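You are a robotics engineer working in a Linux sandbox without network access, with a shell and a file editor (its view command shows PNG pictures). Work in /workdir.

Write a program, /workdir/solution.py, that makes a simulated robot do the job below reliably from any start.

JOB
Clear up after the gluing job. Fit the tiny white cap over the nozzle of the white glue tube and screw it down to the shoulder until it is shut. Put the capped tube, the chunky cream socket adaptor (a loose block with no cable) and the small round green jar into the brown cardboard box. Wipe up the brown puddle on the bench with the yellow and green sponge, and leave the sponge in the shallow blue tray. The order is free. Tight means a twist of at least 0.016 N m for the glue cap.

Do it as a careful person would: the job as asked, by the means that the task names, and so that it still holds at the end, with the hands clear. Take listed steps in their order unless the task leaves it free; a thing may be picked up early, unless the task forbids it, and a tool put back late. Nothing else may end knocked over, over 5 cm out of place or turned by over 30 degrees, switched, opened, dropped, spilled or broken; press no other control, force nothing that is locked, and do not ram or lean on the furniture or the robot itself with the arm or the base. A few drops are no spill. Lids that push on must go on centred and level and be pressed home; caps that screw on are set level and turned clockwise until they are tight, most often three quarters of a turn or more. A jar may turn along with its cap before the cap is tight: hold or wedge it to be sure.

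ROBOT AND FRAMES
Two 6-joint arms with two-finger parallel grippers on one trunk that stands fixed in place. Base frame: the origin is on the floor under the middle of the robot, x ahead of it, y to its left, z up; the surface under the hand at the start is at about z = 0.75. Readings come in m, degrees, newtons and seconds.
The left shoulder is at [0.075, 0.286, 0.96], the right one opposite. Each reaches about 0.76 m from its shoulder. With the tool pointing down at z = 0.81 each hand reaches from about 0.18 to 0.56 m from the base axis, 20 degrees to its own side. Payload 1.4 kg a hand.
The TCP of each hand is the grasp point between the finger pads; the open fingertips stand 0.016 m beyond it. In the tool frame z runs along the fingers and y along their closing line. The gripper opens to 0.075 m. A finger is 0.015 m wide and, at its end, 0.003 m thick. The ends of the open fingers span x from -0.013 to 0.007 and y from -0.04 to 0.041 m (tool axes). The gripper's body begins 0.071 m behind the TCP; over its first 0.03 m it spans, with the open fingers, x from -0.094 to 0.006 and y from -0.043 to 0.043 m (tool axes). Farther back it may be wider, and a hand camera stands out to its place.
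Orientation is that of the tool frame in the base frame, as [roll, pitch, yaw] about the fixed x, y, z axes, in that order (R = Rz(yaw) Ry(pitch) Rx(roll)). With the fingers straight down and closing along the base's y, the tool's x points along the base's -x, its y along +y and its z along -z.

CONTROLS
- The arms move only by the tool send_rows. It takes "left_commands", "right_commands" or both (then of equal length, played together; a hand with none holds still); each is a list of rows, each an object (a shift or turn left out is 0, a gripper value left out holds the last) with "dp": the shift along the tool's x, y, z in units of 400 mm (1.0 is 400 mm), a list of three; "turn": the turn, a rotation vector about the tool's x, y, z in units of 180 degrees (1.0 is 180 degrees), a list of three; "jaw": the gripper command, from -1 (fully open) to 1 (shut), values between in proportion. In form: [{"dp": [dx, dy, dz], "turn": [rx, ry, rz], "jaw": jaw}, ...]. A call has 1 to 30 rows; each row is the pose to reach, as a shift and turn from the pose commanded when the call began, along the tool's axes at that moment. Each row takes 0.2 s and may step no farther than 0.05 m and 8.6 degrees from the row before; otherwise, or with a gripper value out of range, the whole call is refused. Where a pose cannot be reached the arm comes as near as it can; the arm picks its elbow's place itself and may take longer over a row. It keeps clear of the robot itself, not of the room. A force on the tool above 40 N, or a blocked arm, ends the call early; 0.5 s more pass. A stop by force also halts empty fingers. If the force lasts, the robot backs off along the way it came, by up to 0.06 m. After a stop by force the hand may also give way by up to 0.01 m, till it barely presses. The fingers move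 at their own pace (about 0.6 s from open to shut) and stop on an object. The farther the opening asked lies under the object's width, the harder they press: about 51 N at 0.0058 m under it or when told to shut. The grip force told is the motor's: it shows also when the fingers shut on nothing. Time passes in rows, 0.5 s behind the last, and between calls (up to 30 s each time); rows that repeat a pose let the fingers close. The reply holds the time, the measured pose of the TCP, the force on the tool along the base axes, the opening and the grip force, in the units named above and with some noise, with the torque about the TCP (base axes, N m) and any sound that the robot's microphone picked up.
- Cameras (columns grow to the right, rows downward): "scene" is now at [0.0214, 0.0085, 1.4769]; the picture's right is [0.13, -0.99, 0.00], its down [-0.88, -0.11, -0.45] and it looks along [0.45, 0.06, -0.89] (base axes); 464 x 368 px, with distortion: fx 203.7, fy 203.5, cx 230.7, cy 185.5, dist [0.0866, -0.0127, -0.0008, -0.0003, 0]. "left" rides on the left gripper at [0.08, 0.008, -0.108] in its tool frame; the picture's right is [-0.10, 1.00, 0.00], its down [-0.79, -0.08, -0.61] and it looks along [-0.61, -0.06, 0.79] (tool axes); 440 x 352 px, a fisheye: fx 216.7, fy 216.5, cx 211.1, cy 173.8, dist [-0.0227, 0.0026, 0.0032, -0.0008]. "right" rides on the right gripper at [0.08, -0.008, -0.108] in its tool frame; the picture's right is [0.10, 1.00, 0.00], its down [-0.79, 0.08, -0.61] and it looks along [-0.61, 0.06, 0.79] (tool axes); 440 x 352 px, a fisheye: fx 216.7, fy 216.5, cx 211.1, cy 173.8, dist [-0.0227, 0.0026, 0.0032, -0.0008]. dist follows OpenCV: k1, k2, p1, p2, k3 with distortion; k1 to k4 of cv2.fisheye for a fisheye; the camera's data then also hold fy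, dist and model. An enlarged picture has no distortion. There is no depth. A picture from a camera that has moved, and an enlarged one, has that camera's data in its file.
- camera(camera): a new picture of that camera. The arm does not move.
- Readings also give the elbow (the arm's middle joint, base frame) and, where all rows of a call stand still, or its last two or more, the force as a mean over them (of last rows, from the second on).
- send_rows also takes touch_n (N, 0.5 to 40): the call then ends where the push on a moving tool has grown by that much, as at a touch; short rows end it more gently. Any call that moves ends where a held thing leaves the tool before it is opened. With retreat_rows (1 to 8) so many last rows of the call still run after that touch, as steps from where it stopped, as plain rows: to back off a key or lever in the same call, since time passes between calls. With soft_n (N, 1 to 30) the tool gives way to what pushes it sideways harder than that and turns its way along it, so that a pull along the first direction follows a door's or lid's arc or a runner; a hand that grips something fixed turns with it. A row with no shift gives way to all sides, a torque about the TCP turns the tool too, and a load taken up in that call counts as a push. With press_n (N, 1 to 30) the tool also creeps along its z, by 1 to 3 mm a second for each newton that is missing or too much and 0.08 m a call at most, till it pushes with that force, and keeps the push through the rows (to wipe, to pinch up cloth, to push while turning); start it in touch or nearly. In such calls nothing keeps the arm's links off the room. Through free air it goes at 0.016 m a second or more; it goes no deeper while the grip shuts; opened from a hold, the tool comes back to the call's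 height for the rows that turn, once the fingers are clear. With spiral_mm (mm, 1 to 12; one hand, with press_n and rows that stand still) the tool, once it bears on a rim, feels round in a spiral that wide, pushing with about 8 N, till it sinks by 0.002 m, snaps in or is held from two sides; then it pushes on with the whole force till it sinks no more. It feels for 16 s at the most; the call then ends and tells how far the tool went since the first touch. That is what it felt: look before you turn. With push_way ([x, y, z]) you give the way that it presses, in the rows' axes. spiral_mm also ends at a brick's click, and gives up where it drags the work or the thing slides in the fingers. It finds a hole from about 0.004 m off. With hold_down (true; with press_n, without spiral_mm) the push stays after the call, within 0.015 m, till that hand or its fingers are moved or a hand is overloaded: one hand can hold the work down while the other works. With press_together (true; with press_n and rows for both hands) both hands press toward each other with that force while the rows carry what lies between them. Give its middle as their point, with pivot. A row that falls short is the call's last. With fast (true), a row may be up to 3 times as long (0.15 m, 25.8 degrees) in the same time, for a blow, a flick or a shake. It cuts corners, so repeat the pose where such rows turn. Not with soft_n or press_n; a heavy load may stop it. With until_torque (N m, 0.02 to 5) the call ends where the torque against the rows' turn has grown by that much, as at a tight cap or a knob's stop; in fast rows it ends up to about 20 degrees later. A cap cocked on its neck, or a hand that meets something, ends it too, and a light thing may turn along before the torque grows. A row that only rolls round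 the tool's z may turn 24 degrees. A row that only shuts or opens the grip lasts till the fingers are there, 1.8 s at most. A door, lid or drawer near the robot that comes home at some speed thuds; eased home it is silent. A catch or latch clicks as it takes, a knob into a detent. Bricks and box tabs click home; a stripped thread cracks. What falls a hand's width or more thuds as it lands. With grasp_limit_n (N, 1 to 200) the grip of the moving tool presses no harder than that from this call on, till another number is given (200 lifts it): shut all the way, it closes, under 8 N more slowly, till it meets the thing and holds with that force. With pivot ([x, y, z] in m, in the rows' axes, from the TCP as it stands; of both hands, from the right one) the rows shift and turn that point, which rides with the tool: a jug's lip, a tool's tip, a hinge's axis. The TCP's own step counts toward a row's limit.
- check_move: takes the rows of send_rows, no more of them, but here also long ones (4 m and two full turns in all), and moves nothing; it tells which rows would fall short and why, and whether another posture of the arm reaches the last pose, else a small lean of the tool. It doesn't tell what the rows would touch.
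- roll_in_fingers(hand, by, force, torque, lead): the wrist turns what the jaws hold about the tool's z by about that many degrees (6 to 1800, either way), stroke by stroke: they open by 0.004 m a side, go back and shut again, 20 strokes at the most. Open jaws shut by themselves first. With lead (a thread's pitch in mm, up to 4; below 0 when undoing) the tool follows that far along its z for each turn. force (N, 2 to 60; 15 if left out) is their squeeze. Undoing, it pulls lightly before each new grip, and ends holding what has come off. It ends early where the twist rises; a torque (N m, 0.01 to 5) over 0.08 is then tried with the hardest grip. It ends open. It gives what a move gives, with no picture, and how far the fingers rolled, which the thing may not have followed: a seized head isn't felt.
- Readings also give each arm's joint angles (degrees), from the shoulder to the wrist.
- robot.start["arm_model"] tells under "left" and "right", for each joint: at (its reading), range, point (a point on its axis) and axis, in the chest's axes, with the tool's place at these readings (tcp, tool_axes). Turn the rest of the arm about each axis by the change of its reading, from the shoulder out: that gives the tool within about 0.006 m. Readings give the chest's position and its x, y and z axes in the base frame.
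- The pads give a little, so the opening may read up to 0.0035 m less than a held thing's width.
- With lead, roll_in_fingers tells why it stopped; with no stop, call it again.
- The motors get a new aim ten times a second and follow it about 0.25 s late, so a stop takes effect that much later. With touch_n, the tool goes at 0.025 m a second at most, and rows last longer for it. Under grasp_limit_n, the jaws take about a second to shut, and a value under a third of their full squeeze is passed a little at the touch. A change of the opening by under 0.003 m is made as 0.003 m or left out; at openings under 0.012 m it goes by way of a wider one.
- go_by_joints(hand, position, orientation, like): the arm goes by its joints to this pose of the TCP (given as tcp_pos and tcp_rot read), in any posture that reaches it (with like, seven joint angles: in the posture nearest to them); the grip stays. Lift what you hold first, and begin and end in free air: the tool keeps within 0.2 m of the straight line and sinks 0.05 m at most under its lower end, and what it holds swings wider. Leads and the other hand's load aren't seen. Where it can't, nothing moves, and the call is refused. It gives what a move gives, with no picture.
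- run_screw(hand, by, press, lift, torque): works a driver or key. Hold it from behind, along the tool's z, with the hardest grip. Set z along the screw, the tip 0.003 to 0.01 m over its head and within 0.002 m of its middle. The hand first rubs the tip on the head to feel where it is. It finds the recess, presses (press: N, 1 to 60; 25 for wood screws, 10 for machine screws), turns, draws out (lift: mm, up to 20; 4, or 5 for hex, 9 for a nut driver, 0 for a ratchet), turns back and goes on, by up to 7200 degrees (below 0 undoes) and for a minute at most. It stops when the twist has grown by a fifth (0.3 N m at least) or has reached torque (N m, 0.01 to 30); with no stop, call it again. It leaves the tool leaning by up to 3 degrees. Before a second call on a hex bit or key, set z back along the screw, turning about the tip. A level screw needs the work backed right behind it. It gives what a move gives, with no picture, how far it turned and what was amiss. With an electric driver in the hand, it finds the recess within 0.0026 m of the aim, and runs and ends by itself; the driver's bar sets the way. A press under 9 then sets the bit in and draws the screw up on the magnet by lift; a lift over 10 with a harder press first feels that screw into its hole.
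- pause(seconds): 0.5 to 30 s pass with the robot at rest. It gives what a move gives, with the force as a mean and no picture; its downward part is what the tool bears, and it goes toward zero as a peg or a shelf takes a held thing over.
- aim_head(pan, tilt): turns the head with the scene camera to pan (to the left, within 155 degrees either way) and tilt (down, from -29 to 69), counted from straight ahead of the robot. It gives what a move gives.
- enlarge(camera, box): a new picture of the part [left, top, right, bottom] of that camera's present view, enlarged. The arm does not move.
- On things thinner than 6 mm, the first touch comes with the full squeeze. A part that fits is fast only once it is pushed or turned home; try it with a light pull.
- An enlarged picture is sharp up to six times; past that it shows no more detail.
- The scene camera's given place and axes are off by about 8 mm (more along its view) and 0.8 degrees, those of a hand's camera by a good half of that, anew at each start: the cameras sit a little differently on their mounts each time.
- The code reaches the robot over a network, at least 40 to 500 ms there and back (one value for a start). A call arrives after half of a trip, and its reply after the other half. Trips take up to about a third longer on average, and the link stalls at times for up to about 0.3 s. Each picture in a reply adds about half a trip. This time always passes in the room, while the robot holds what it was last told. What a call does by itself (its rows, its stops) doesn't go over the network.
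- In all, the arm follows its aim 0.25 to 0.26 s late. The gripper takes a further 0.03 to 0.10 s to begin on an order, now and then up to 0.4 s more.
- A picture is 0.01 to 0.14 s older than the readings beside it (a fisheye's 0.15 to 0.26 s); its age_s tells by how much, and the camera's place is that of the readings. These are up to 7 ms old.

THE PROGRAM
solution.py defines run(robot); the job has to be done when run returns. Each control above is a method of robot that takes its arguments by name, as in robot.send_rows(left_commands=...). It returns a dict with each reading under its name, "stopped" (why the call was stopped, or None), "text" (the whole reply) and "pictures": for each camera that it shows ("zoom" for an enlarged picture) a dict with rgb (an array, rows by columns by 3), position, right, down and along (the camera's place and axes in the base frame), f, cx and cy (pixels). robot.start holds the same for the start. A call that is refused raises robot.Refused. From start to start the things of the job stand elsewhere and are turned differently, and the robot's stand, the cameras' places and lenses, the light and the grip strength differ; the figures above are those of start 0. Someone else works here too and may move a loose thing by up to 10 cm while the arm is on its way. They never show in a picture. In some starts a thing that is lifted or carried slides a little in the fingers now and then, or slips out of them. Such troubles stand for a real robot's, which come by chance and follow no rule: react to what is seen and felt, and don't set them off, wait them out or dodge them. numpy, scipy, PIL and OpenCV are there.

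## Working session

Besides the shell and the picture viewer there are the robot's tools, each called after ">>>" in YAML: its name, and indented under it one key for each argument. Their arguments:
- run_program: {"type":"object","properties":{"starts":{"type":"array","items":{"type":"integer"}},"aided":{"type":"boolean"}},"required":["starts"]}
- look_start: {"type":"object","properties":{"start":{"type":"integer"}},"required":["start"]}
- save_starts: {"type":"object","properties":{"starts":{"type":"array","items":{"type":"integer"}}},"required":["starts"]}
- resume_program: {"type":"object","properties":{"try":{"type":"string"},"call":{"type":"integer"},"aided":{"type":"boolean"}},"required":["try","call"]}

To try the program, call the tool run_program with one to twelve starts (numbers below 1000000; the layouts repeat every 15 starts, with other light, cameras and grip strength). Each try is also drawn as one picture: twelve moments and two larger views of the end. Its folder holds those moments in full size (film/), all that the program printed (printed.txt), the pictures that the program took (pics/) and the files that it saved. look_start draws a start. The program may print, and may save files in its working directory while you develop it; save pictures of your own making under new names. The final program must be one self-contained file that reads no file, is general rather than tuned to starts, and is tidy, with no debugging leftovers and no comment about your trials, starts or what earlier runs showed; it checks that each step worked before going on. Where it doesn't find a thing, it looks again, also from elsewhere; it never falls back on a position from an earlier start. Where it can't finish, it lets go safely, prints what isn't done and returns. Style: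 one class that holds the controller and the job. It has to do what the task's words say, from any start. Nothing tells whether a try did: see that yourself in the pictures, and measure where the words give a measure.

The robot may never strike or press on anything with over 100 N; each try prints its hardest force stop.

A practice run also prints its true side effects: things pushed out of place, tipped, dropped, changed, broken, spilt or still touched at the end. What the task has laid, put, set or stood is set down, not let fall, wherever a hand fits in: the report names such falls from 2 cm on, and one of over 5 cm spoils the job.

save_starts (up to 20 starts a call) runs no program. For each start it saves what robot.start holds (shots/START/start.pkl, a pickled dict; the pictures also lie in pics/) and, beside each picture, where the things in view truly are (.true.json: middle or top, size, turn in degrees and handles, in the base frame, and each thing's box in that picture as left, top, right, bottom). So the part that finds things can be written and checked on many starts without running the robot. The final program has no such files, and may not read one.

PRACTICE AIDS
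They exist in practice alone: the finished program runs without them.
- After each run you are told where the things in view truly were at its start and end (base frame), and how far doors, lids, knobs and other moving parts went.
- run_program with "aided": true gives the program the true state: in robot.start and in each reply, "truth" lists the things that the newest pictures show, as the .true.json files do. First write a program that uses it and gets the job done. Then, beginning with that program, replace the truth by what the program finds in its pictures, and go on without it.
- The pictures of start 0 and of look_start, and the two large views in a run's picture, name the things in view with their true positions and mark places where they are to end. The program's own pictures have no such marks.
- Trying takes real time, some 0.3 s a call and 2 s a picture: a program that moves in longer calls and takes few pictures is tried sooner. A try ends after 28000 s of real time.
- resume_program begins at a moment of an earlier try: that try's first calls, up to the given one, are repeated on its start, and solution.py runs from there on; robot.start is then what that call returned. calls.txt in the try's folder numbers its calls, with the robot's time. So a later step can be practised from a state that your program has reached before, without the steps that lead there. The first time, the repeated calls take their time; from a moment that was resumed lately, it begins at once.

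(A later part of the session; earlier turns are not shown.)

```bash
cd /workdir; sed -n 471,900p solution.py
```

```text
def footprint(name):
    """Points round a thing's foot, in its own frame."""
    length, width = np.multiply(SIZE[name][:2], 1000)
    points = outline((None, 0, 0, length, width * (length != width), 0, 0))[0][::2]
    return points if length == width else np.r_[points, corners(name, ORIGIN)[::2]]


def slack(name):
    """How far a thing can slide down in the fingers and still be held."""
    return SIZE[name][2] - GRIPS[name].height


def corners(name, thing):
    signs = np.array([(x, y, z) for x in (-0.5, 0.5) for y in (-0.5, 0.5) for z in (0, 1)])
    return thing.pos + (signs * SIZE[name]) @ turn(UP, thing.yaw).T


def covered(plan, things):
    """The mask of the parts of the top view that these things hide."""
    mask = np.zeros(plan.rgb.shape[:2], np.uint8)
    for name, thing in things.items():
        cv2.fillConvexPoly(mask, cv2.convexHull(np.int32(project(plan, corners(name, thing)))), 1)
    return mask


def opened(mask, size):
    return cv2.morphologyEx(np.uint8(mask), cv2.MORPH_OPEN, np.ones((size, size)))


def depth_in(mask):
    """How far, in metres, each pixel of a top view lies inside the mask."""
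    return cv2.distanceTransform(np.uint8(mask), cv2.DIST_L2, 3) * PIXEL


def tall_things(plan):
    """The mask of the large dark things at the back of the bench, which may stand tall."""
    dark = opened(tones(plan)[..., 2] < -0.8, 45)
    dark[round((AREA[1] - 0.5) / PIXEL):] = 0
    dark[np.maximum(likeness(plan, 'card'), likeness(plan, 'moss')) + likeness(plan, 'blue') > 0.3] = 0
    return opened(dark, 31)


def bare_bench(plan):
    """The mask of the largest pale and colourless patch of the top view."""
    pale = np.uint8((np.abs(tones(plan) - (0, 0, -0.1)) < (0.1, 0.14, 0.45)).all(-1))
    pale[:round((AREA[1] - REACH) / PIXEL)] = 0
    _, labels, stats, _ = cv2.connectedComponentsWithStats(cv2.medianBlur(pale, 11), connectivity=4)
    bare = labels == 1 + stats[1:, cv2.CC_STAT_AREA].argmax()
    _, labels, stats, _ = cv2.connectedComponentsWithStats(np.uint8(~bare))
    return np.uint8(bare | (stats[labels, cv2.CC_STAT_AREA] * PIXEL ** 2 < 0.0005))


def specks(plan, mask, count):
    """Places of small colourless marks on the bench; its brown stains cancel out."""
    shade = cv2.GaussianBlur(tones(plan) @ np.float32((1.2, 1.2, 1)), (0, 0), 0.8)
    level = np.uint8(np.clip(170 + 100 * shade, 0, 255))
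    relief = np.clip(np.float32(level) - cv2.medianBlur(level, 31), -25, 25) * mask
    strength = np.multiply(*[cv2.GaussianBlur(np.maximum(part, 0), (0, 0), 5) for part in (relief - 4, -relief - 6)])
    found = []
    for _ in range(count):
        row, col = np.unravel_index(strength.argmax(), strength.shape)
        found.append(plan_points((col, row)))
        cv2.circle(strength, (int(col), int(row)), 20, 0.0, -1)
    return found


def hand_points(opening):
    """Points on the outside of a hand, in its tool frame: first the fingertips' four, last the body's 24."""
    points = [(x, side * (opening / 2 + 0.005 - 0.14 * z), z) for z in np.linspace(0.015, -0.06, 7) for side in (1, -1)
              for x in (min(0.6 * z, 1.14 * z) - 0.013, 0.005 + min(0.13 * z, 0.27 * z))]
    points += [(x, y, z) for x in (-0.094, -0.044, 0.006) for y in (-0.046, 0, 0.046) for z in (-0.071, -0.11)]
    points += [(x, y, z) for x, z in ((0.07, -0.098), (0.1, -0.125), (-0.044, -0.2)) for y in (-0.025, 0.025)]
    return np.array(points)


def block_distance(points, name, thing):
    """Distances from the block that a thing takes up. Box and tray are hollow to a point set that begins in them."""
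    size = np.array(SIZE[name])
    beyond = np.abs((points - thing.pos - UP * size[2] / 2) @ turn(UP, thing.yaw)) - size / 2
    if name in ('box', 'tray'):
        outside = beyond[..., :2].max(-1, keepdims=True)
        beyond[..., :2] = np.where(outside[..., :1, :] < 0, [-1, 0] * outside - (0.004, 1), beyond[..., :2])
    return np.linalg.norm(np.maximum(beyond, 0), axis=-1) + np.minimum(beyond.max(-1), 0)


class Job:
    """Steers both arms, keeps track of what lies where, and works through the chores until none is left."""

    def __init__(self, robot):
        self.robot = robot
        self.troubles = (RuntimeError, ValueError, cv2.error, robot.Refused)
        self.state = dict(robot.start)
        self.command = {hand: self.reading(hand) for hand in HANDS}
        self.jaw = {hand: -1.0 for hand in HANDS}
        self.offset = {hand: (np.zeros(3), np.eye(3)) for hand in HANDS}
        self.lag = {hand: JOINT_LAG for hand in HANDS}
        self.arm = {hand: self.arm_model(hand) for hand in HANDS}
        self.eye = {hand: make_view(robot.start['pictures'][hand]) for hand in HANDS}
        self.mount = {}
        for hand, view in self.eye.items():
            pos, rot = self.reading(hand)
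            self.mount[hand] = (rot.T @ (view.pos - pos), rot.T @ view.rot)
        self.sift = cv2.SIFT_create(contrastThreshold=0.01)
        self.sightings = {hand: [] for hand in HANDS}
        self.stirred = False
        self.load = {hand: None for hand in HANDS}
        # The head's picture, the top view made from it, and what is drawn from that.
        self.head = self.plan = self.room = self.to_tall = self.landmarks = self.descriptors = self.boldness = None
        self.gauged = False
        self.things, self.packed = {}, {}
        self.puddle, self.wiped = np.zeros((0, 3)), False
        # Point and axis of the tube and of the cap in their hands, and how the right hand's idea of the tube differs.
        self.nozzle = self.cap = self.link = None
        self.to_turn, self.tight, self.tried_places = None, False, []
        self.attempts, self.failures, self.daring = Counter(), Counter(), 0

    # ---- arms

    def call(self, control, **arguments):
        if self.stirred and arguments.get('camera') in HANDS:  # a hand's pictures are older than its readings
            self.robot.pause(seconds=0.5)
        reply = getattr(self.robot, control)(**arguments)
        self.state.update(reply)
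        self.stirred = control in ('send_rows', 'go_by_joints')
        return reply

    def reading(self, hand):
        rot = Rotation.from_euler('xyz', self.state[hand + '_tcp_rot'], degrees=True).as_matrix()
        return np.array(self.state[hand + '_tcp_pos'], float), rot

    def pose(self, hand):
        """Where the tool is in the working frame."""
        (pos, rot), (shift, twist) = self.reading(hand), self.offset[hand]
        return pos + shift, rot @ twist

    def as_read(self, hand, pos, rot):
        shift, twist = self.offset[hand]
        return np.asarray(pos, float) - shift, rot @ twist.T

    def width(self, hand):
        return self.state[hand + '_width']

    def arm_model(self, hand):
        model, chest = self.state['arm_model'][hand], np.array(self.state['chest position'])
        at, limits, points, axes = (np.delete(np.array(model[key]), 2, 0) for key in ('at', 'range', 'point', 'axis'))
        limits = limits + (1.5, -1.5)
        limits[2, 0] = 30.0  # a straighter elbow is hard to steer
        return SimpleNamespace(at=np.radians(at), limits=np.radians(limits), points=points + chest, axes=unit(axes),
                               pos=model['tcp'] + chest,
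                               rot=Rotation.from_matrix(np.array(model['tool_axes']).T).as_matrix())

    def forward(self, hand, angles):
        """The tool's position and rotation, and each joint's point and axis, for one or many sets of angles."""
        arm, points, axes = self.arm[hand], [], []
        steps = rotation((angles - arm.at)[..., None] * arm.axes)
        rot, shift = np.broadcast_to(np.eye(3), angles.shape[:-1] + (3, 3)), 0.0
        for joint, (point, axis) in enumerate(zip(arm.points, arm.axes)):
            points.append(rot @ point + shift)
            axes.append(rot @ axis)
            rot = rot @ steps[..., joint, :, :]
            shift = points[-1] - rot @ point
        return rot @ arm.pos + shift, rot @ arm.rot, np.stack(points, -2), np.stack(axes, -2)

    def inverse(self, hand, pos, rot, angles):
        """Joint angles, near the given ones, at which the tool reads so or as nearly as can be, and whether it does."""
        low, high = np.minimum(self.arm[hand].limits[:, 0], angles), np.maximum(self.arm[hand].limits[:, 1], angles)
        for _ in range(25):
            at, now, points, axes = self.forward(hand, angles)
            error = np.concatenate([pos - at, 0.07 * rotvec(rot @ np.swapaxes(now, -1, -2))], -1)[..., None]
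            reached = np.linalg.norm(error, axis=(-2, -1)) < 3e-5
            if reached.all():
                break
            effect = np.concatenate([np.cross(axes, at[..., None, :] - points), 0.07 * axes], -1)
            for _ in range(3):  # joints that would pass their limits are left out
                step = np.linalg.solve(effect @ np.swapaxes(effect, -1, -2) + 1e-5 * np.eye(6), effect @ error)[..., 0]
                effect[np.where(step < 0, angles <= low, angles >= high)] = 0
            step *= 0.5 / np.maximum(np.abs(step).max(-1, keepdims=True), 0.5)
            angles = np.clip(angles + step, low, high)
        return angles, reached

    def solve(self, hand, pos, rot):
        """Joint angles for one or many working-frame poses, and whether each is within reach."""
        pos, rot = self.as_read(hand, pos, rot)
        out = pos - 0.2 * rot[..., 2] - 0.044 * rot[..., 0] - self.arm[hand].points[0]
        bearing = np.arctan2(out[..., 1], out[..., 0])
        roll = (bearing - np.arctan2(rot[..., 1, 1], rot[..., 0, 1]) + 1.5 * np.pi) % (2 * np.pi) - np.pi
        seed = np.radians([0, 45, 80, 45, 90, 0]) + np.zeros(bearing.shape + (6,))
        mirror = self.arm[hand].axes[0, 2]
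        seed[..., 0], seed[..., 5] = mirror * bearing, mirror * np.clip(roll, -2, 2)
        return self.inverse(hand, pos, rot, seed)

    def angles(self, hand):
        """The joint angles at which the arm's model gives the tool's reading."""
        return self.inverse(hand, *self.reading(hand), np.radians(np.delete(self.state[hand + '_joint angles'], 2)))[0]

    def flaws(self, hand, angles):
        """How the tool's place and turn change with each of the errors in DOUBT."""
        pos, rot, points, axes = self.forward(hand, angles)
        none, each = np.zeros((3, 3)), np.eye(3)
        return np.block([[np.cross(axes, pos - points).T, each, none, none], [axes.T, none, each, rot]])

    def expect(self, hand, angles):
        """Sets the hand's offset to what its sightings so far foretell at these joint angles."""
        effects, seen = [np.diag(1 / DOUBT)], [np.zeros(len(DOUBT))]
        for then, error in self.sightings[hand]:
            weight = np.repeat([500, 170], 3) / (0.3 + np.linalg.norm(angles - then))
            effects.append(self.flaws(hand, then) * weight[:, None])
            seen.append(error * weight)
        error = self.flaws(hand, angles) @ np.linalg.lstsq(np.concatenate(effects), np.concatenate(seen), rcond=None)[0]
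        self.offset[hand] = error[:3], rotation(error[3:] @ self.forward(hand, angles)[1])

    def play(self, hand, path, **options):
        """Sends a hand along (position, rotation, jaw) rows, given as readings. Tells whether a torque ended them."""
        for first in range(0, len(path), 30):
            (origin, axes), part = self.command[hand], path[first:first + 30]
            rows = [dict(dp=(axes.T @ (pos - origin) / 0.4).tolist(), turn=(rotvec(axes.T @ rot) / np.pi).tolist(),
                         jaw=float(jaw)) for pos, rot, jaw in part]
            reply = self.call('send_rows', **{hand + '_commands': rows}, **options)
            short = 'out of reach' in reply['text'] and 'row %d:' % len(rows) in reply['text']
            self.command[hand], self.jaw[hand] = self.reading(hand) if short else part[-1][:2], part[-1][2]
            if reply['stopped']:
                self.command = {each: self.reading(each) for each in HANDS}
            if reply['stopped'] and 'until_torque' in options:
                return 'torque' in reply['stopped']
            if reply['stopped']:
                raise RuntimeError('the %s hand stopped: %s' % (hand, reply['stopped']))
        return False

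    # ---- cameras

    def zoom(self, camera, box):
        return make_view(self.call('enlarge', camera=camera, box=[int(round(v)) for v in box])['pictures']['zoom'])

    def head_zoom(self, points):
        """An enlarged head picture that holds these points."""
        uv = project(self.head, points)
        middle, half = (uv.min(0) + uv.max(0)) / 2, max(np.ptp(uv, axis=0).max() / 2, 38)
        size = np.array(self.head.rgb.shape[1::-1])
        view = self.zoom('scene', np.r_[np.maximum(middle - half, 0), np.minimum(middle + half, size)])
        return placed(view, self.head.pos, view.rot)

    def hand_view(self, hand, target, half):
        """An enlarged picture of a hand's camera round a point, placed in the working frame."""
        whole = placed(self.eye[hand], *self.camera_pose(hand))
        size = np.array(whole.rgb.shape[1::-1])
        middle = np.clip(project(whole, target), half, size - half)
        return placed(self.zoom(hand, np.r_[middle - half, middle + half]), *self.camera_pose(hand))

    def camera_pose(self, hand):
        (pos, rot), (place, axes) = self.pose(hand), self.mount[hand]
        return pos + rot @ place, rot @ axes

    def register(self, hand, view):
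        """Corrects the hand's pose, and the view's with it, by the bench marks that the view shows."""
        image, seen = top_view(view)
        if seen.sum() < 5000:
            return False
        keys, descriptors = self.sift.detectAndCompute(gray(image), cv2.erode(np.uint8(seen), np.ones((7, 7))))
        if len(keys) < 20:
            return False
        points = plan_points([key.pt for key in keys])
        low, high = points.min(0) - 0.04, points.max(0) + 0.04
        near = np.flatnonzero(((self.landmarks > low) & (self.landmarks < high)).all(1))
        pairs = cv2.BFMatcher().knnMatch(descriptors, self.descriptors[near], k=2)
        pairs = np.array([(p[0].queryIdx, near[p[0].trainIdx]) for p in pairs
                          if len(p) == 2 and p[0].distance < 0.85 * p[1].distance]).reshape(-1, 2).astype(int)
        points, marks = points[pairs[:, 0]], self.landmarks[pairs[:, 1]]
        close = np.linalg.norm(points - marks, axis=1) < 0.06
        if close.sum() < 20:
            return False
        points, marks = points[close], marks[close]
        agree = cv2.findHomography(points[:, :2], marks[:, :2], cv2.RANSAC, 0.0009)[1].ravel() > 0
        if agree.sum() < 20:
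            return False
        local, marks = (points[agree] - view.pos) @ view.rot, marks[agree]

        def misfit(change):
            ray = local @ (cv2.Rodrigues(change[3:])[0] @ view.rot).T
            pos = view.pos + change[:3]
            hit = pos + ray * (BENCH - pos[2]) / ray[:, 2:]
            return np.r_[(hit - marks)[:, :2].ravel() / 0.0004, change[:3] / 0.01, change[3:] / 0.05]

        change = optimize.least_squares(misfit, np.zeros(6), loss='soft_l1', x_scale=0.01).x
        far = np.linalg.norm(change[:3]) > 0.055 or np.linalg.norm(change[3:]) > 0.2
        if far or np.median(np.abs(misfit(change))) > 1.5:
            return False
        view.pos, view.rot = view.pos + change[:3], cv2.Rodrigues(change[3:])[0] @ view.rot
        (place, axes), (pos, rot) = self.mount[hand], self.reading(hand)
        tool = view.rot @ axes.T
        self.offset[hand] = (view.pos - tool @ place - pos, rot.T @ tool)
        self.sightings[hand].append((self.angles(hand), np.r_[self.offset[hand][0], rotvec(tool @ rot.T)]))
        return True

    def fit_fingers(self, hand, view):
        """The shift of the hand's camera, in tool axes, that lays the fingertips' outline onto the picture."""
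        points, outward = [], []
        for sign in (1, -1):
            face = np.array([0.0, sign * (self.width(hand) / 2 + 0.0001), TIP])
            for first, last, normal in (((6.5, 0, 0), (-3, 0, 0), (0, -1, 0)),
                                        ((7.1, 0.3, 0), (7.1, 1.0, 0), (1, 0, 0)),
                                        ((7.6, 1.3, 0), (7.6, 2.1, 0), (1, 0, 0)),
                                        ((6.8, 3.15, 0), (5.5, 3.8, 0), (0.45, 0.9, 0))):
                points.append(face + np.linspace(first, last, 8) * (0.001, 0.001 * sign, 0.001))
                outward += [np.multiply(normal, (1, sign, 1))] * 8
        points, outward = np.concatenate(points), np.array(outward)
        view, shift = placed(view, *self.mount[hand]), np.zeros(3)

        def score(shifts):
            return np.tanh(contrast(view, image, points - shifts[:, None], outward, gap) / 0.6).mean(1)

        for gap, spread, count in ((0.0012, 0.004, 1500), (0.0004, 0.0007, 300)):
            image = log_gray(view, gap * 2000)
            shift, quality = search(score, shift, [spread] * 3, count=count)
        return shift, quality

    def survey(self):
        """Parks the arms, makes the top view of the bench and finds the things and the free room in it."""
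        for hand in HANDS:
            self.park(hand)
        if self.head is None:
            self.call('aim_head', pan=0, tilt=58)
            self.head = make_view(self.call('camera', camera='scene')['pictures']['scene'])
        image, edges = None, np.linspace(AREA[2], AREA[3], 4)
        for index in (0, 2, 1):
            third = [(x, y, BENCH) for x in (AREA[0] + 0.04, AREA[1]) for y in edges[index:index + 2]]
            tile, seen = top_view(self.head_zoom(third))
            image = tile if image is None else np.where(seen[..., None], tile, image)
        self.plan = overhead(image, self.head.pos)
        caps = [self.things[name].pos for name in CAPS if name in self.things]
        self.find_things()
        bare = bare_bench(self.plan) * (1 - covered(self.plan, self.things))
        self.room, self.to_tall = depth_in(bare), depth_in(1 - tall_things(self.plan))
        keys, self.descriptors = self.sift.detectAndCompute(gray(image), bare)
        self.landmarks = plan_points([key.pt for key in keys])
        self.boldness = np.array([key.response for key in keys]) ** 2
        if not self.tight:
            self.find_cap(self.plan, self.room > 0.006, caps)
        self.find_puddle(self.plan)

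    def find_things(self):
        old = self.things
        self.things = {name: thing for name in THINGS for thing in [locate(self.plan, name, old.get(name))] if thing}
        if 'box' in old and 'box' in self.things:
            self.things['box'].yaw -= 180 * round((self.things['box'].yaw - old['box'].yaw) / 180)
        sponge, tube = self.things.get('sponge'), self.things.get('tube')
        if sponge:
            around = 1 - np.float32(covered(self.plan, {'sponge': sponge}))
            tray = fit_parts(self.plan, 'tray', sponge.pos, sponge.yaw, around)
            if tray.match > (self.things['tray'].match if 'tray' in self.things else LEAST_MATCH['tray']):
                self.things['tray'] = tray
        adaptor = self.things.get('adaptor')
        if tube and 'adaptor' not in self.packed:
            raised = self.head.pos + (tube.pos - self.head.pos) * (1 - SIZE['adaptor'][2] / (self.head.pos[2] - BENCH))
            if not adaptor or np.linalg.norm((raised - adaptor.pos)[:2]) < 0.025:
                tube = self.things['tube'] = fit_thing(self.plan, 'tube', raised, tube.yaw)
                self.things['adaptor'] = thing_at(np.r_[tube.pos[:2], BENCH], tube.yaw)
        for name in CARGO:
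            self.note_packing(name)
        self.place_packed()

    def inside(self, name, container):
        """Whether a thing lies within the walls of the box or the tray."""
        if name not in self.things or container not in self.things:
            return False
        thing, around = self.things[name], self.things[container]
        points = (thing.pos + footprint(name) @ turn(UP, thing.yaw).T - around.pos) @ turn(UP, around.yaw)
        return bool((np.abs(points) < np.array(SIZE[container]) / 2 + 0.002)[:, :2].all())

    def note_packing(self, name):
        thing, box = self.things.get(name), self.things.get('box')
        if self.inside(name, 'box'):
            self.packed[name] = (thing.pos - box.pos) @ turn(UP, box.yaw), thing.yaw - box.yaw
        elif thing and box and thing.match > LEAST_MATCH[name] + 0.15:
            self.packed.pop(name, None)

    def place_packed(self):
        box = self.things.get('box')
        for name, (pos, yaw) in self.packed.items() if box else ():
            self.things[name] = thing_at(box.pos + turn(UP, box.yaw) @ pos, box.yaw + yaw)

    def find_cap(self, plan, mask, guesses=()):
        """Notes the cap where it stands or lies on the masked part of a top view, if it does."""
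        places = [*specks(plan, mask, 14), *guesses]
        fits = [('cap', fit_standing(plan, pos, 0.004, (0.0015, 0.0008), 0.12)) for pos in places]
        if self.to_turn is None:
            fits += [('fallen cap', fit_fallen(plan, pos, 0, (0.005, 0.005, 180))) for pos in places]
            for name, cap in fits[len(places):]:  # less likely far from the work, or where it was reached for in vain
                misses = sum(np.linalg.norm(cap.pos - place) < 0.012 for place in self.tried_places)
                cap.match -= 0.05 + 0.4 * max(np.linalg.norm(cap.pos - STATION) - 0.25, 0) + 0.05 * misses
        name, cap = max(fits, key=lambda fit: fit[1].match)
        if cap.match > 0.72:
            self.things[name] = cap

    def find_puddle(self, view):
        """Notes as wet, until they are wiped, the brown patches that lie on the bench and are wider than its stains."""
        brown = top_view(view, image=np.maximum(likeness(view, 'brown'), likeness(view, 'thin brown')))[0] > 0.5
        labels, count = ndimage.label(opened(brown * (1 - covered(self.plan, self.things)), 9))
        for label in range(1, count + 1):
            patch = np.uint8(labels == label)
            border = cv2.dilate(patch, np.ones((25, 25))) > cv2.dilate(patch, np.ones((13, 13)))
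            if (self.room[border] > 0).mean() > 0.6 and patch.sum() * PIXEL ** 2 < 0.01:
                self.puddle = np.unique(np.r_[self.puddle, plan_points(np.argwhere(patch)[:, ::-1])], axis=0)

    def knows(self, name):
        """Whether the place of a thing, or of the puddle, is known."""
        if name == 'puddle':
            return len(self.puddle) > 0
        return any(kind in self.things for kind in (CAPS if name == 'cap' else [name]))

    def look(self, hand, target=None):
        """A picture of the hand's camera, whole or enlarged round a point, by which the hand's pose is corrected."""
        if target is None:
            view = placed(make_view(self.call('camera', camera=hand)['pictures'][hand]), *self.camera_pose(hand))
        else:
            view = self.hand_view(hand, target, 130)
        self.register(hand, view)
        return view

    def calibrate(self, hand):
        """Finds where the hand's camera sits, by the fingertips against a free and well-marked part of the bench."""
        grid = plan_points(np.argwhere(self.room[::25, ::25] > 0.03)[:, ::-1] * 25)
        marks = (np.linalg.norm(grid[:, None, :2] - self.landmarks[:, :2], axis=-1) < 0.06) @ self.boldness
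        behind = np.min([sample(self.room, plan_pixels(grid + (0.035, side, 0))[None])[0] for side in (-0.04, 0.04)], 0)
        cost = self.strain(hand, grid + UP * 0.022, np.broadcast_to(DOWN, (len(grid), 3, 3)), 0.07, rise=0.04)
        cost -= 100 * np.minimum(behind, 0.02) + 12 * np.minimum(marks / marks.max(), 0.4)
        for _ in range(4):
            spot = grid[cost.argmin()]
            self.travel(hand, spot + UP * 0.06, DOWN, 0.05)
            self.grip(hand, 0.05)
            shift, match = self.fit_fingers(hand, self.hand_view(hand, self.pose(hand)[0], 75))
```

```bash
cd /workdir; sed -n 901,1312p solution.py; tail -8 solution.py
```

```text
            if match > 0.6:
                self.mount[hand] = (self.mount[hand][0] + shift, self.mount[hand][1])
                if self.register(hand, self.hand_view(hand, spot, 130)):
                    return spot
            cost += 3 * (np.linalg.norm(grid - spot, axis=1) < 0.05)
        raise RuntimeError('the %s hand could not be located' % hand)

    def gauge(self, hand):
        """Corrects the head camera's height, which sets the scale of the top view, by a light touch of the bench."""
        spot = self.calibrate(hand)
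        self.glide(hand, (spot + UP * 0.03, DOWN), step=0.015)
        self.glide(hand, (spot + UP * 0.005, DOWN), step=0.005)
        view = self.hand_view(hand, spot, 130)
        located, (pos, rot) = self.register(hand, view), self.pose(hand)
        self.lift(hand)
        if not located:
            raise RuntimeError('the %s hand could not be located' % hand)
        tips = (pos + hand_points(self.width(hand))[:4] @ rot.T)[:, 2].min() - 0.001
        scale = np.clip((view.pos[2] - tips) / (view.pos[2] - BENCH), 0.96, 1.04)
        self.head.pos = np.r_[self.head.pos[:2], BENCH + (self.head.pos[2] - BENCH) * scale]
        self.sightings[hand], self.gauged = [], True

    # ---- moves

    def spaced(self, start, rows, step):
        """The rows, with more of them between any that lie too far apart."""
        path, (origin, axes) = [], start
        for pos, rot, jaw in rows:
            spin = rotvec(rot @ axes.T)
            count = int(max(np.linalg.norm(pos - origin) / step, np.degrees(np.linalg.norm(spin)) / 8.4)) + 1
            path += [(origin + (pos - origin) * part, rotation(spin * part) @ axes, jaw)
                     for part in np.arange(1, count + 1) / count]
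            origin, axes = pos, rot
        return path

    def led(self, hand, angles, change, deadband):
        """The reading to aim at for this change of the joints, each led by the lag that its friction causes."""
        return self.forward(hand, angles + change + self.lag[hand] * np.clip(change / deadband, -1, 1) + JOINT_SAG)[:2]

    def glide(self, hand, *poses, step=0.03, opening=None, **options):
        """Goes through these working-frame poses in straight lines."""
        jaw = self.jaw[hand] if opening is None else 1 - 2 * opening / FULL_OPENING
        rows, last = [], self.angles(hand)
        for pos, rot, _ in self.spaced(self.reading(hand), [(*self.as_read(hand, *pose), jaw) for pose in poses], step):
            angles, _ = self.inverse(hand, pos, rot, last)
            rows.append((*self.led(hand, last, angles - last, 0.002), jaw))
            last = angles
        return self.play(hand, self.spaced(self.command[hand], rows, 0.048), **options)

    def trim(self, hand, pos, point=(0, 0, 0), across=0.0006, along=0.0015):
        """Brings a point of the tool to a place with the shoulder and the wrist, which stick less than the elbow."""
        for _ in range(6):
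            now, rot = self.pose(hand)
            error = (pos - now) @ rot - point
            if np.linalg.norm(error[:2]) < across and abs(error[2]) < along:
                break
            angles, change = self.angles(hand), np.zeros(6)
            at, _, points, axes = self.forward(hand, angles)
            effect = rot.T @ np.cross(axes, at + rot @ point - points).T
            used, rows = ([3, 4], [0, 1]) if abs(error[2]) < along else ([1, 3, 4], [0, 1, 2])
            change[used] = np.clip(np.linalg.solve(effect[np.ix_(rows, used)], error[rows]), -0.04, 0.04)
            row = (*self.led(hand, angles, change, 0.001), self.jaw[hand])
            self.play(hand, self.spaced(self.command[hand], [row], 0.048))
            short = (angles + change - self.angles(hand)) * np.sign(change) * (np.abs(change) > 0.001)
            self.lag[hand] = np.clip(self.lag[hand] + 0.4 * short, 0, 1.6 * JOINT_LAG)

    def grip(self, hand, opening, force=None):
        row = (*self.command[hand], 1 - 2 * min(opening / FULL_OPENING, 1))
        self.play(hand, [row] * 3, **({} if force is None else {'grasp_limit_n': force}))

    def travel(self, hand, pos, rot, opening=None):
        """Goes to a pose along a line in joint space, high enough that hand and load clear what stands on the way."""
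        first, last, (shift, twist) = self.angles(hand), self.solve(hand, pos, rot)[0], self.offset[hand]
        parts = np.linspace(0, 1, int(np.abs(last - first).max() / 0.13) + 3)
        way, rots = self.forward(hand, first + (last - first) * parts[:, None])[:2]
        way, rots, body, load = way + shift, rots @ twist, hand_points(FULL_OPENING), self.load[hand]
        if load:
            body = np.r_[body, (footprint(load.name) - UP * (slack(load.name) - 0.012) - load.pos) @ load.rot]
        body = turned(body, rots)
        floor = (self.ground(way[:, None] + body, load and load.name) + 0.028 - body[..., 2]).max()
        way[:, 2] = np.maximum(way[0, 2] + (way[-1, 2] - way[0, 2]) * parts, floor)
        self.glide(hand, *[(way[0], rots[0])] * 2, *zip(way, rots), step=0.04)
        self.expect(hand, last)
        self.glide(hand, (pos, rot), opening=opening)
        self.check_load(hand)

    def lift(self, hand):
        """Opens fingers that hold no load, and rises a little."""
        if not self.load[hand] and self.jaw[hand] > 0.9:
            self.grip(hand, self.width(hand) + 0.015)
        pos, rot = self.pose(hand)
        self.glide(hand, (np.r_[pos[:2], min(pos[2] + 0.04, 1.0)], rot), step=0.015)

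    def park(self, hand):
        """Takes a hand out of the head's view, and lets its aim start afresh from there."""
        pos, rot = PARK[hand]
        if np.linalg.norm(self.pose(hand)[0] - pos) > 0.04:
            if self.head is None:
                self.glide(hand, (pos, rot), step=0.04)
            else:
                self.travel(hand, pos, rot)
            self.command[hand] = self.reading(hand)
            self.call('go_by_joints', hand=hand, position=self.state[hand + '_tcp_pos'],
                      orientation=self.state[hand + '_tcp_rot'], like=self.state[hand + '_joint angles'])

    # ---- planning

    def ground(self, points, ignore):
        """The height of what stands under each point or near it."""
        height = BENCH + 0.14 * (sample(self.to_tall, plan_pixels(points)) < 0.02)
        for name, thing in self.things.items():
            beyond = np.abs((points - thing.pos) @ turn(UP, thing.yaw)) - np.array(SIZE[name]) / 2
            near = (beyond[..., :2].max(-1) < 0.025) & (name != ignore)
            height = np.maximum(height, near * (thing.pos[2] + SIZE[name][2]))
        return height

    def clearance(self, points, ignore=()):
        """How far each set of points stays from the things on the bench."""
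        gaps = [block_distance(points, name, thing) for name, thing in self.things.items() if name not in ignore]
        tall = sample(self.to_tall, plan_pixels(points))
        return np.min(gaps + [np.hypot(tall, np.maximum(points[..., 2] - BENCH - 0.14, 0))], 0).min(-1)

    def strain(self, hand, pos, rot, opening, ignore=(), rise=0.07):
        """Cost of working at each of these poses: it grows near other things, the body and the joints' limits."""
        cost = 0.0
        for lift in (0, rise):
            angles, reached = self.solve(hand, pos + UP * lift, rot)
            room = np.degrees(np.abs(self.arm[hand].limits - angles[..., None]).min(-1))
            cost = cost + np.where(reached, 0, 100) + (lack(room, [7, 7, 26, 7, 7, 14], 22.4) ** 2).sum(-1)
        points = pos[..., None, :] + turned(hand_points(opening), rot)
        gap = np.minimum(self.clearance(points, ignore), points[..., -24:, 2].min(-1) - BENCH)
        return cost + lack(gap, 0.02, 0.01) ** 3 + lack(points[..., 0].min(-1), BODY_FRONT, 0.006) ** 2

    def holds(self, name, upright):
        """Tool poses that take a thing, in the thing's frame, and the cost of their lean."""
        round_about = name in ('jar', 'cap') and not self.things[name].lying
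        yaws = np.arange(0, 360, 20) if round_about else (0,) if upright else (0, 180)
        lean = LEAN_TO_TAKE if upright and name == 'fallen cap' else 0
        leans = ((0,), (0,)) if upright else (np.arange(-32, 33, 8), (-8, -4, 0, 4, 8))
        shifts = np.array([(0, 0, 0)] + ([] if upright else OTHER_HOLDS.get(name, [])), float)
        yaw, pitch, roll, shift = (grid.ravel() for grid in np.meshgrid(yaws, *leans, range(len(shifts))))
        rot = turn(UP, yaw) @ DOWN @ turn((1, 0, 0), roll) @ turn((0, 1, 0), pitch + lean)
        lowest = turned(hand_points(SIZE[name][1])[:4], rot)[..., 2].min(-1)
        pos = (GRIPS[name].along, 0, GRIPS[name].height) + shifts[shift] - rot @ PAD * (1, 1, 0) - UP * lowest[:, None]
        return pos, rot, (pitch / 20) ** 2 + (roll / 7) ** 2 + 2.5 * (shift > 0)

    def best_holds(self, hand, name, upright=False):
        """A few good holds on a thing where it lies, the best first."""
        thing, (pos, rot, cost) = self.things[name], self.holds(name, upright)
        ignore = (name, 'adaptor') if thing.pos[2] > BENCH + 0.02 else (name,)
        where, axes = carried(thing.pos, thing.yaw, pos, rot)
        cost = cost + self.strain(hand, where, axes, GRIPS[name].opening, ignore)
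        if name == 'fallen cap':  # it may have rolled up to a cable
            tips = where[:, None] + turned(hand_points(GRIPS[name].opening)[:4], axes)
            cables = cv2.dilate(likeness(self.plan, 'black'), np.ones((3, 3)))
            cost += 10 * sample(cables, project(self.plan, tips + UP * 0.004)).mean(1)
        return [SimpleNamespace(name=name, pos=pos[k], rot=rot[k], cost=cost[k]) for k in np.argsort(cost)[:20]]

    def best_place(self, hand, hold, places):
        """The best of the places (positions, turns, costs) for a thing that is held so, with the cost."""
        pos, yaw, cost = places
        opening = GRIPS[hold.name].most + 0.005
        ignore = (hold.name, 'tray') if hold.name == 'sponge' else (hold.name,)
        cost = cost + self.strain(hand, *carried(pos, yaw, hold.pos, hold.rot), opening, ignore)
        return SimpleNamespace(pos=pos[cost.argmin()], yaw=yaw[cost.argmin()], cost=cost.min())

    def best_hold(self, hand, name, places):
        """The hold that serves best both to take a thing and to set it at one of the places."""
        holds = self.best_holds(hand, name)
        for hold in holds:
            hold.cost += self.best_place(hand, hold, places).cost
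        return min(holds, key=lambda hold: hold.cost)

    def roomy(self, name, pos, yaws, margin):
        """The pairs of these positions and turns at which a thing fits, their outlines and a cost for tight ones."""
        pos, yaw = np.repeat(pos, len(yaws), 0), np.tile(yaws, len(pos))
        points = pos[:, None] + turned(footprint(name), turn(UP, yaw)) + UP * 0.008
        gap = self.clearance(points, (name,))
        fits = gap > min(0.006, gap.max() - 0.002)
        return pos[fits], yaw[fits], points[fits], lack(gap[fits], margin, 0.008) ** 2

    def bench_places(self, name, near):
        """Free places on the bare bench, the nearer to a point the better."""
        grid = plan_points(np.argwhere(self.room[::25, ::25] > SIZE[name][1] / 2 + 0.008)[:, ::-1] * 25)
        grid = grid[np.argsort(np.linalg.norm(grid - near, axis=1))[:160]]
        pos, yaw, points, cost = self.roomy(name, grid, np.arange(0, 360, 30.0), 0.03)
        edge = sample(self.room, plan_pixels(points)).min(-1)
        cost = cost + lack(edge, 0.02, 0.008) ** 2 + 4 * np.linalg.norm(pos - near, axis=1)
        best = np.argsort(cost)[:900]
        return pos[best], yaw[best], cost[best]

    def box_places(self, name):
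        """Free places on the floor of the box, the farther from its middle the better, which leaves room for more."""
        box = self.things['box']
        local = np.array([(0.009 * i, 0.008 * j, 0.003) for i in range(-7, 8) for j in range(-6, 7)])
        yaws = box.yaw + np.arange(0, 360, 30 if name == 'jar' else 90)
        pos, yaw, points, cost = self.roomy(name, box.pos + local @ turn(UP, box.yaw).T, yaws, 0.016)
        inside = (np.abs((points - box.pos) @ turn(UP, box.yaw))[..., :2] < np.array(SIZE['box'][:2]) / 2).all((1, 2))
        return pos, yaw, cost + 100 * ~inside - 12 * np.linalg.norm(pos - box.pos, axis=1)

    def tray_places(self):
        tray = self.things['tray']
        return np.array([tray.pos + UP * 0.002] * 2), tray.yaw + np.array([0, 180]), np.zeros(2)

    # ---- taking and setting down

    def check_load(self, hand):
        load = self.load[hand]
        if load and not GRIPS[load.name].least < self.width(hand) < GRIPS[load.name].most:
            raise RuntimeError('the %s is not held well' % load.name)

    def sight(self, hand, name):
        """Checks with the hand's camera that a thing is still where it was, and notes its exact place."""
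        old = self.things[name]
        view = self.look(hand, old.pos + UP * SIZE[name][2] / 2)
        if name == 'cap':
            new = fit_standing(self.hand_view(hand, old.pos, 40), old.pos, 0.003, (0.001, 0.0003), 0.06)
        elif name == 'fallen cap':
            new = fit_fallen(self.hand_view(hand, old.pos, 45), old.pos, old.yaw, (0.003, 0.003, 8))
        elif old.lying:
            new = fit_upset_jar(view, old.pos, old.yaw)
        else:
            new = fit_thing(view, name, old.pos, old.yaw)
            new.yaw = old.yaw if name == 'jar' and not new.lying else new.yaw
        moved = np.linalg.norm(new.pos - old.pos)
        near, lenience = (0.002, 0.6) if name in CAPS else (0.003, 0.35)
        least = LEAST_MATCH[name] * (lenience if moved < near else 1 if moved < 0.012 else 1.25)
        if new.match < least or moved > 0.022:
            raise RuntimeError('the %s is not where it was' % name)
        self.things[name] = new
        return new

    def pick(self, hand, hold):
        """Takes a thing with this hold and lifts it a little."""
        name, opening, force = hold.name, GRIPS[hold.name].opening, GRIPS[hold.name].force
        if hold.cost > self.daring:
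            raise RuntimeError('the %s hand has no way to take the %s' % (hand, name))
        if not self.sightings[hand]:
            self.calibrate(hand)
        thing = self.things[name]
        pos, rot = carried(thing.pos, thing.yaw, hold.pos, hold.rot)
        self.travel(hand, pos + UP * 0.07, rot, opening)
        thing = self.sight(hand, name)
        pos, rot = carried(thing.pos, thing.yaw, hold.pos, hold.rot)
        self.glide(hand, (pos + UP * (SIZE[name][2] + 0.006), rot), step=0.02)
        if name == 'fallen cap':  # from this close the fingers hide it
            self.look(hand, thing.pos)
        else:
            thing = self.sight(hand, name)
        pos, rot = carried(thing.pos, thing.yaw, hold.pos, hold.rot)
        self.glide(hand, (pos + UP * (SIZE[name][2] + 0.003), rot), (pos + UP * 0.002, rot), step=0.012)
        if np.linalg.norm(self.pose(hand)[0] - pos) > 0.011:
            raise RuntimeError('something is in the way at the %s' % name)
        low = GRIPS[name].height < 0.002  # it is widest so low down that the fingertips must rest on what it lies on
        for rise in (0, 0.004):  # fingers that stay too wide have caught what lies under the thing
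            self.trim(hand, pos + UP * (rise + 0.003 * low), across=0.0006 if name in CAPS else 0.0015)
            if low and not rise:
                self.glide(hand, (pos - UP * 0.006, rot), step=0.004)
            self.grip(hand, 0, force)
            if self.width(hand) < GRIPS[name].most:
                break
            self.grip(hand, opening)
        if not GRIPS[name].least < self.width(hand) < GRIPS[name].most:
            raise RuntimeError('the fingers have missed the %s' % name)
        pos, rot = self.pose(hand)
        level, closing = turn(UP, thing.yaw), hold.rot[:, 1]
        local = (pos - thing.pos) @ level
        local -= closing * ((local - hold.pos) @ closing)  # the fingers have centred it
        self.load[hand] = SimpleNamespace(name=name, pos=local, rot=level.T @ rot, home=np.r_[thing.pos[:2], BENCH])
        self.packed.pop(name, None)
        self.glide(hand, (pos + UP * 0.025, rot), step=0.012)
        self.check_load(hand)

    def put(self, hand, place):
        """Sets the hand's load down at a place, lets go and rises."""
        load = self.load[hand]
        pos, rot = carried(place.pos, place.yaw, load.pos, load.rot)
        self.glide(hand, (np.r_[pos[:2], self.pose(hand)[0][2]], rot), (pos + UP * 0.015, rot), step=0.02)
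        self.glide(hand, (pos, rot), step=0.006)
        self.check_load(hand)
        if self.pose(hand)[0][2] - pos[2] > slack(load.name) + 0.008:
            raise RuntimeError('something is in the way under the %s' % load.name)
        self.grip(hand, GRIPS[load.name].opening if load.name in CAPS else GRIPS[load.name].most + 0.005)
        self.things[load.name], self.load[hand] = thing_at(place.pos, place.yaw), None
        pos, rot = self.pose(hand)
        for rise in (0.013, 0.022) if load.name == 'sponge' else ():  # the tray's rim hems the fingers in
            self.glide(hand, (pos + UP * rise, rot), step=0.006)
            self.grip(hand, FULL_OPENING)
            if self.width(hand) > FULL_OPENING - 0.002:
                break
            self.grip(hand, GRIPS['sponge'].most + 0.005)
        self.glide(hand, (pos + UP * 0.075, rot), step=0.015)

    def put_on_bench(self, hand, places):
        load = self.load[hand]
        place = self.best_place(hand, load, places)
        pos, rot = carried(place.pos, place.yaw, load.pos, load.rot)
        self.travel(hand, pos + UP * 0.025, rot)
        self.look(hand, place.pos)
        self.put(hand, place)

    def unhidden(self, hand, view):
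        """The mask of the part of a hand's picture that neither the hand nor its load hides."""
        (pos, rot), load = self.pose(hand), self.load[hand]
        block = pos + (corners(load.name, ORIGIN) - load.pos) @ load.rot @ rot.T
        hidden = np.uint8(likeness(view, 'black') > 0.5)
        edges = project(view, (block[:, None] + block) / 2).reshape(-1, 2)
        cv2.fillConvexPoly(hidden, cv2.convexHull(np.int32(edges)), 1)
        return 1 - np.float32(cv2.dilate(hidden, np.ones((9, 9)), borderType=cv2.BORDER_CONSTANT, borderValue=1))

    def sight_container(self, hand, name):
        """Finds the box or the tray past the hand's load, where it was or round about there."""
        old, view = self.things[name], self.look(hand)
        seen, steps = self.unhidden(hand, view), np.linspace(-0.08, 0.08, 5)
        fits = [fit_parts(view, name, old.pos + (x, y, 0), old.yaw, seen) for x in steps for y in steps]
        new = max(fits, key=lambda fit: fit.match - np.linalg.norm(fit.pos - old.pos))
        if new.match < LEAST_MATCH[name]:
            raise RuntimeError('the %s is not where it was' % name)
        self.things[name] = new
        self.place_packed()
        return new

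    def put_into(self, hand, container, places):
        """Sets the hand's load down in the box or the tray, wherever that has got to."""
        load = self.load[hand]
        for _ in range(4):
            old, place = self.things[container], self.best_place(hand, load, places())
            if place.cost > 30:
                break
            pos, rot = carried(place.pos, place.yaw, load.pos, load.rot)
            over, height = old.pos - 0.022 * rot[:, 0], pos[2] + SIZE[container][2] + slack(load.name) + 0.008
            if container == 'box':  # only an upright hand sees enough of its rim
                height, rot = height + 0.04 * np.hypot(*rot[:2, 2]), frame(-UP, rot[:, 0])
                over = old.pos + 0.012 * rot[:, 0]
            self.travel(hand, np.r_[over[:2], height], rot)
            new = self.sight_container(hand, container)
            if np.linalg.norm(new.pos - old.pos) < 0.015 and abs(new.yaw - old.yaw) < 8:
                place.pos = new.pos + turn(UP, new.yaw - old.yaw) @ (place.pos - old.pos)
                place.yaw += new.yaw - old.yaw
                return self.put(hand, place)
        raise RuntimeError('the %s cannot be set into the %s' % (load.name, container))

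    def within_reach(self, hand, name, upright=False):
        """Whether the hand can take a thing where it lies. If not, either hand moves it to where it can."""
        hold = self.best_holds(hand, name, upright)[0]
        if hold.cost < 2.2:
            return True
        pos, yaw, cost = self.bench_places(name, np.r_[self.things[name].pos[:2], BENCH])
        taking = [self.strain(hand, *carried(pos, yaw, *local), GRIPS[name].opening, (name,))
                  for local in list(zip(*self.holds(name, True)[:2]))[:2]]
        cost = cost + 2 * np.min(taking, 0)
        best = np.argsort(cost)[:250]
        places = pos[best], yaw[best], cost[best]
        holds = {helper: self.best_hold(helper, name, places) for helper in HANDS}
        helper = min(HANDS, key=lambda helper: holds[helper].cost)
        if hold.cost < min(holds[helper].cost, 10):
            return True
        self.pick(helper, holds[helper])
        self.put_on_bench(helper, places)
        return False

    def pack(self, name):
        """Puts a thing into the box."""
        if not self.load['left']:
            if not self.within_reach('left', name):
                return
            self.pick('left', self.best_hold('left', name, self.box_places(name)))
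        self.put_into('left', 'box', lambda: self.box_places(name))
        self.note_packing(name)

    # ---- wiping

    def strokes(self, hold):
        """The sponge's turn and the corners of a loop along which it covers the puddle, with the cost."""
        yaws = np.arange(0, 360, 15.0)
        level = turn(UP, yaws)
        local = self.puddle @ level
        low, high = local.min(1), local.max(1)
        reach = np.maximum((high - low) / 2 - (0.032, 0.0, 0.0), (0.005, 0.03, 0.0))
        signs = [(-1, -1, 0), (-1, 1, 0), (1, 1, 0), (1, -1, 0)]
        loop = turned((low + high)[:, None] / 2 + reach[:, None] * signs, level)
        points = loop[:, :, None] + turned(footprint('sponge'), level)[:, None] + UP * 0.008
        pos, rot = carried(loop, np.repeat(yaws[:, None], 4, 1), hold.pos, hold.rot)
        cost = self.strain('right', pos, rot, 0.05, ('sponge',), 0.03)
        cost = (cost + lack(self.clearance(points, ('sponge',)), 0.03, 0.012) ** 3).max(1)
        return yaws[cost.argmin()], loop[cost.argmin()], cost.min()

    def wipe(self):
        holds = self.best_holds('right', 'sponge')
        for hold in holds:
            hold.cost += self.strokes(hold)[2] + self.best_place('right', hold, self.tray_places()).cost
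        self.pick('right', min(holds, key=lambda hold: hold.cost))
        load = self.load['right']
        yaw, loop, cost = self.strokes(load)
        if cost > 20:
            raise RuntimeError('there is no room to wipe')
        way, rot = carried(loop, yaw, load.pos, load.rot)
        self.travel('right', way[0] + UP * 0.02, rot)
        self.look('right', loop.mean(0))
        self.glide('right', (way[0] - UP * 0.004, rot), step=0.008)
        self.glide('right', *[(pos - UP * 0.005, rot) for pos in [*way[1:], way[0]] * 4], step=0.016)
        self.glide('right', (way[0] + UP * 0.025, rot), step=0.012)
        self.check_load('right')
        self.puddle, self.wiped = self.puddle[:0], True
        self.put_sponge_away()

    def put_sponge_away(self):
        if not self.load['right']:
            self.pick('right', self.best_hold('right', 'sponge', self.tray_places()))
        self.put_into('right', 'tray', self.tray_places)

    # ---- capping
                self.failures[chore and chore.wording] += 1
                self.let_go()
        for chore in self.chores():
            print('Not done:', chore.wording)


def run(robot):
    Job(robot).run()
```

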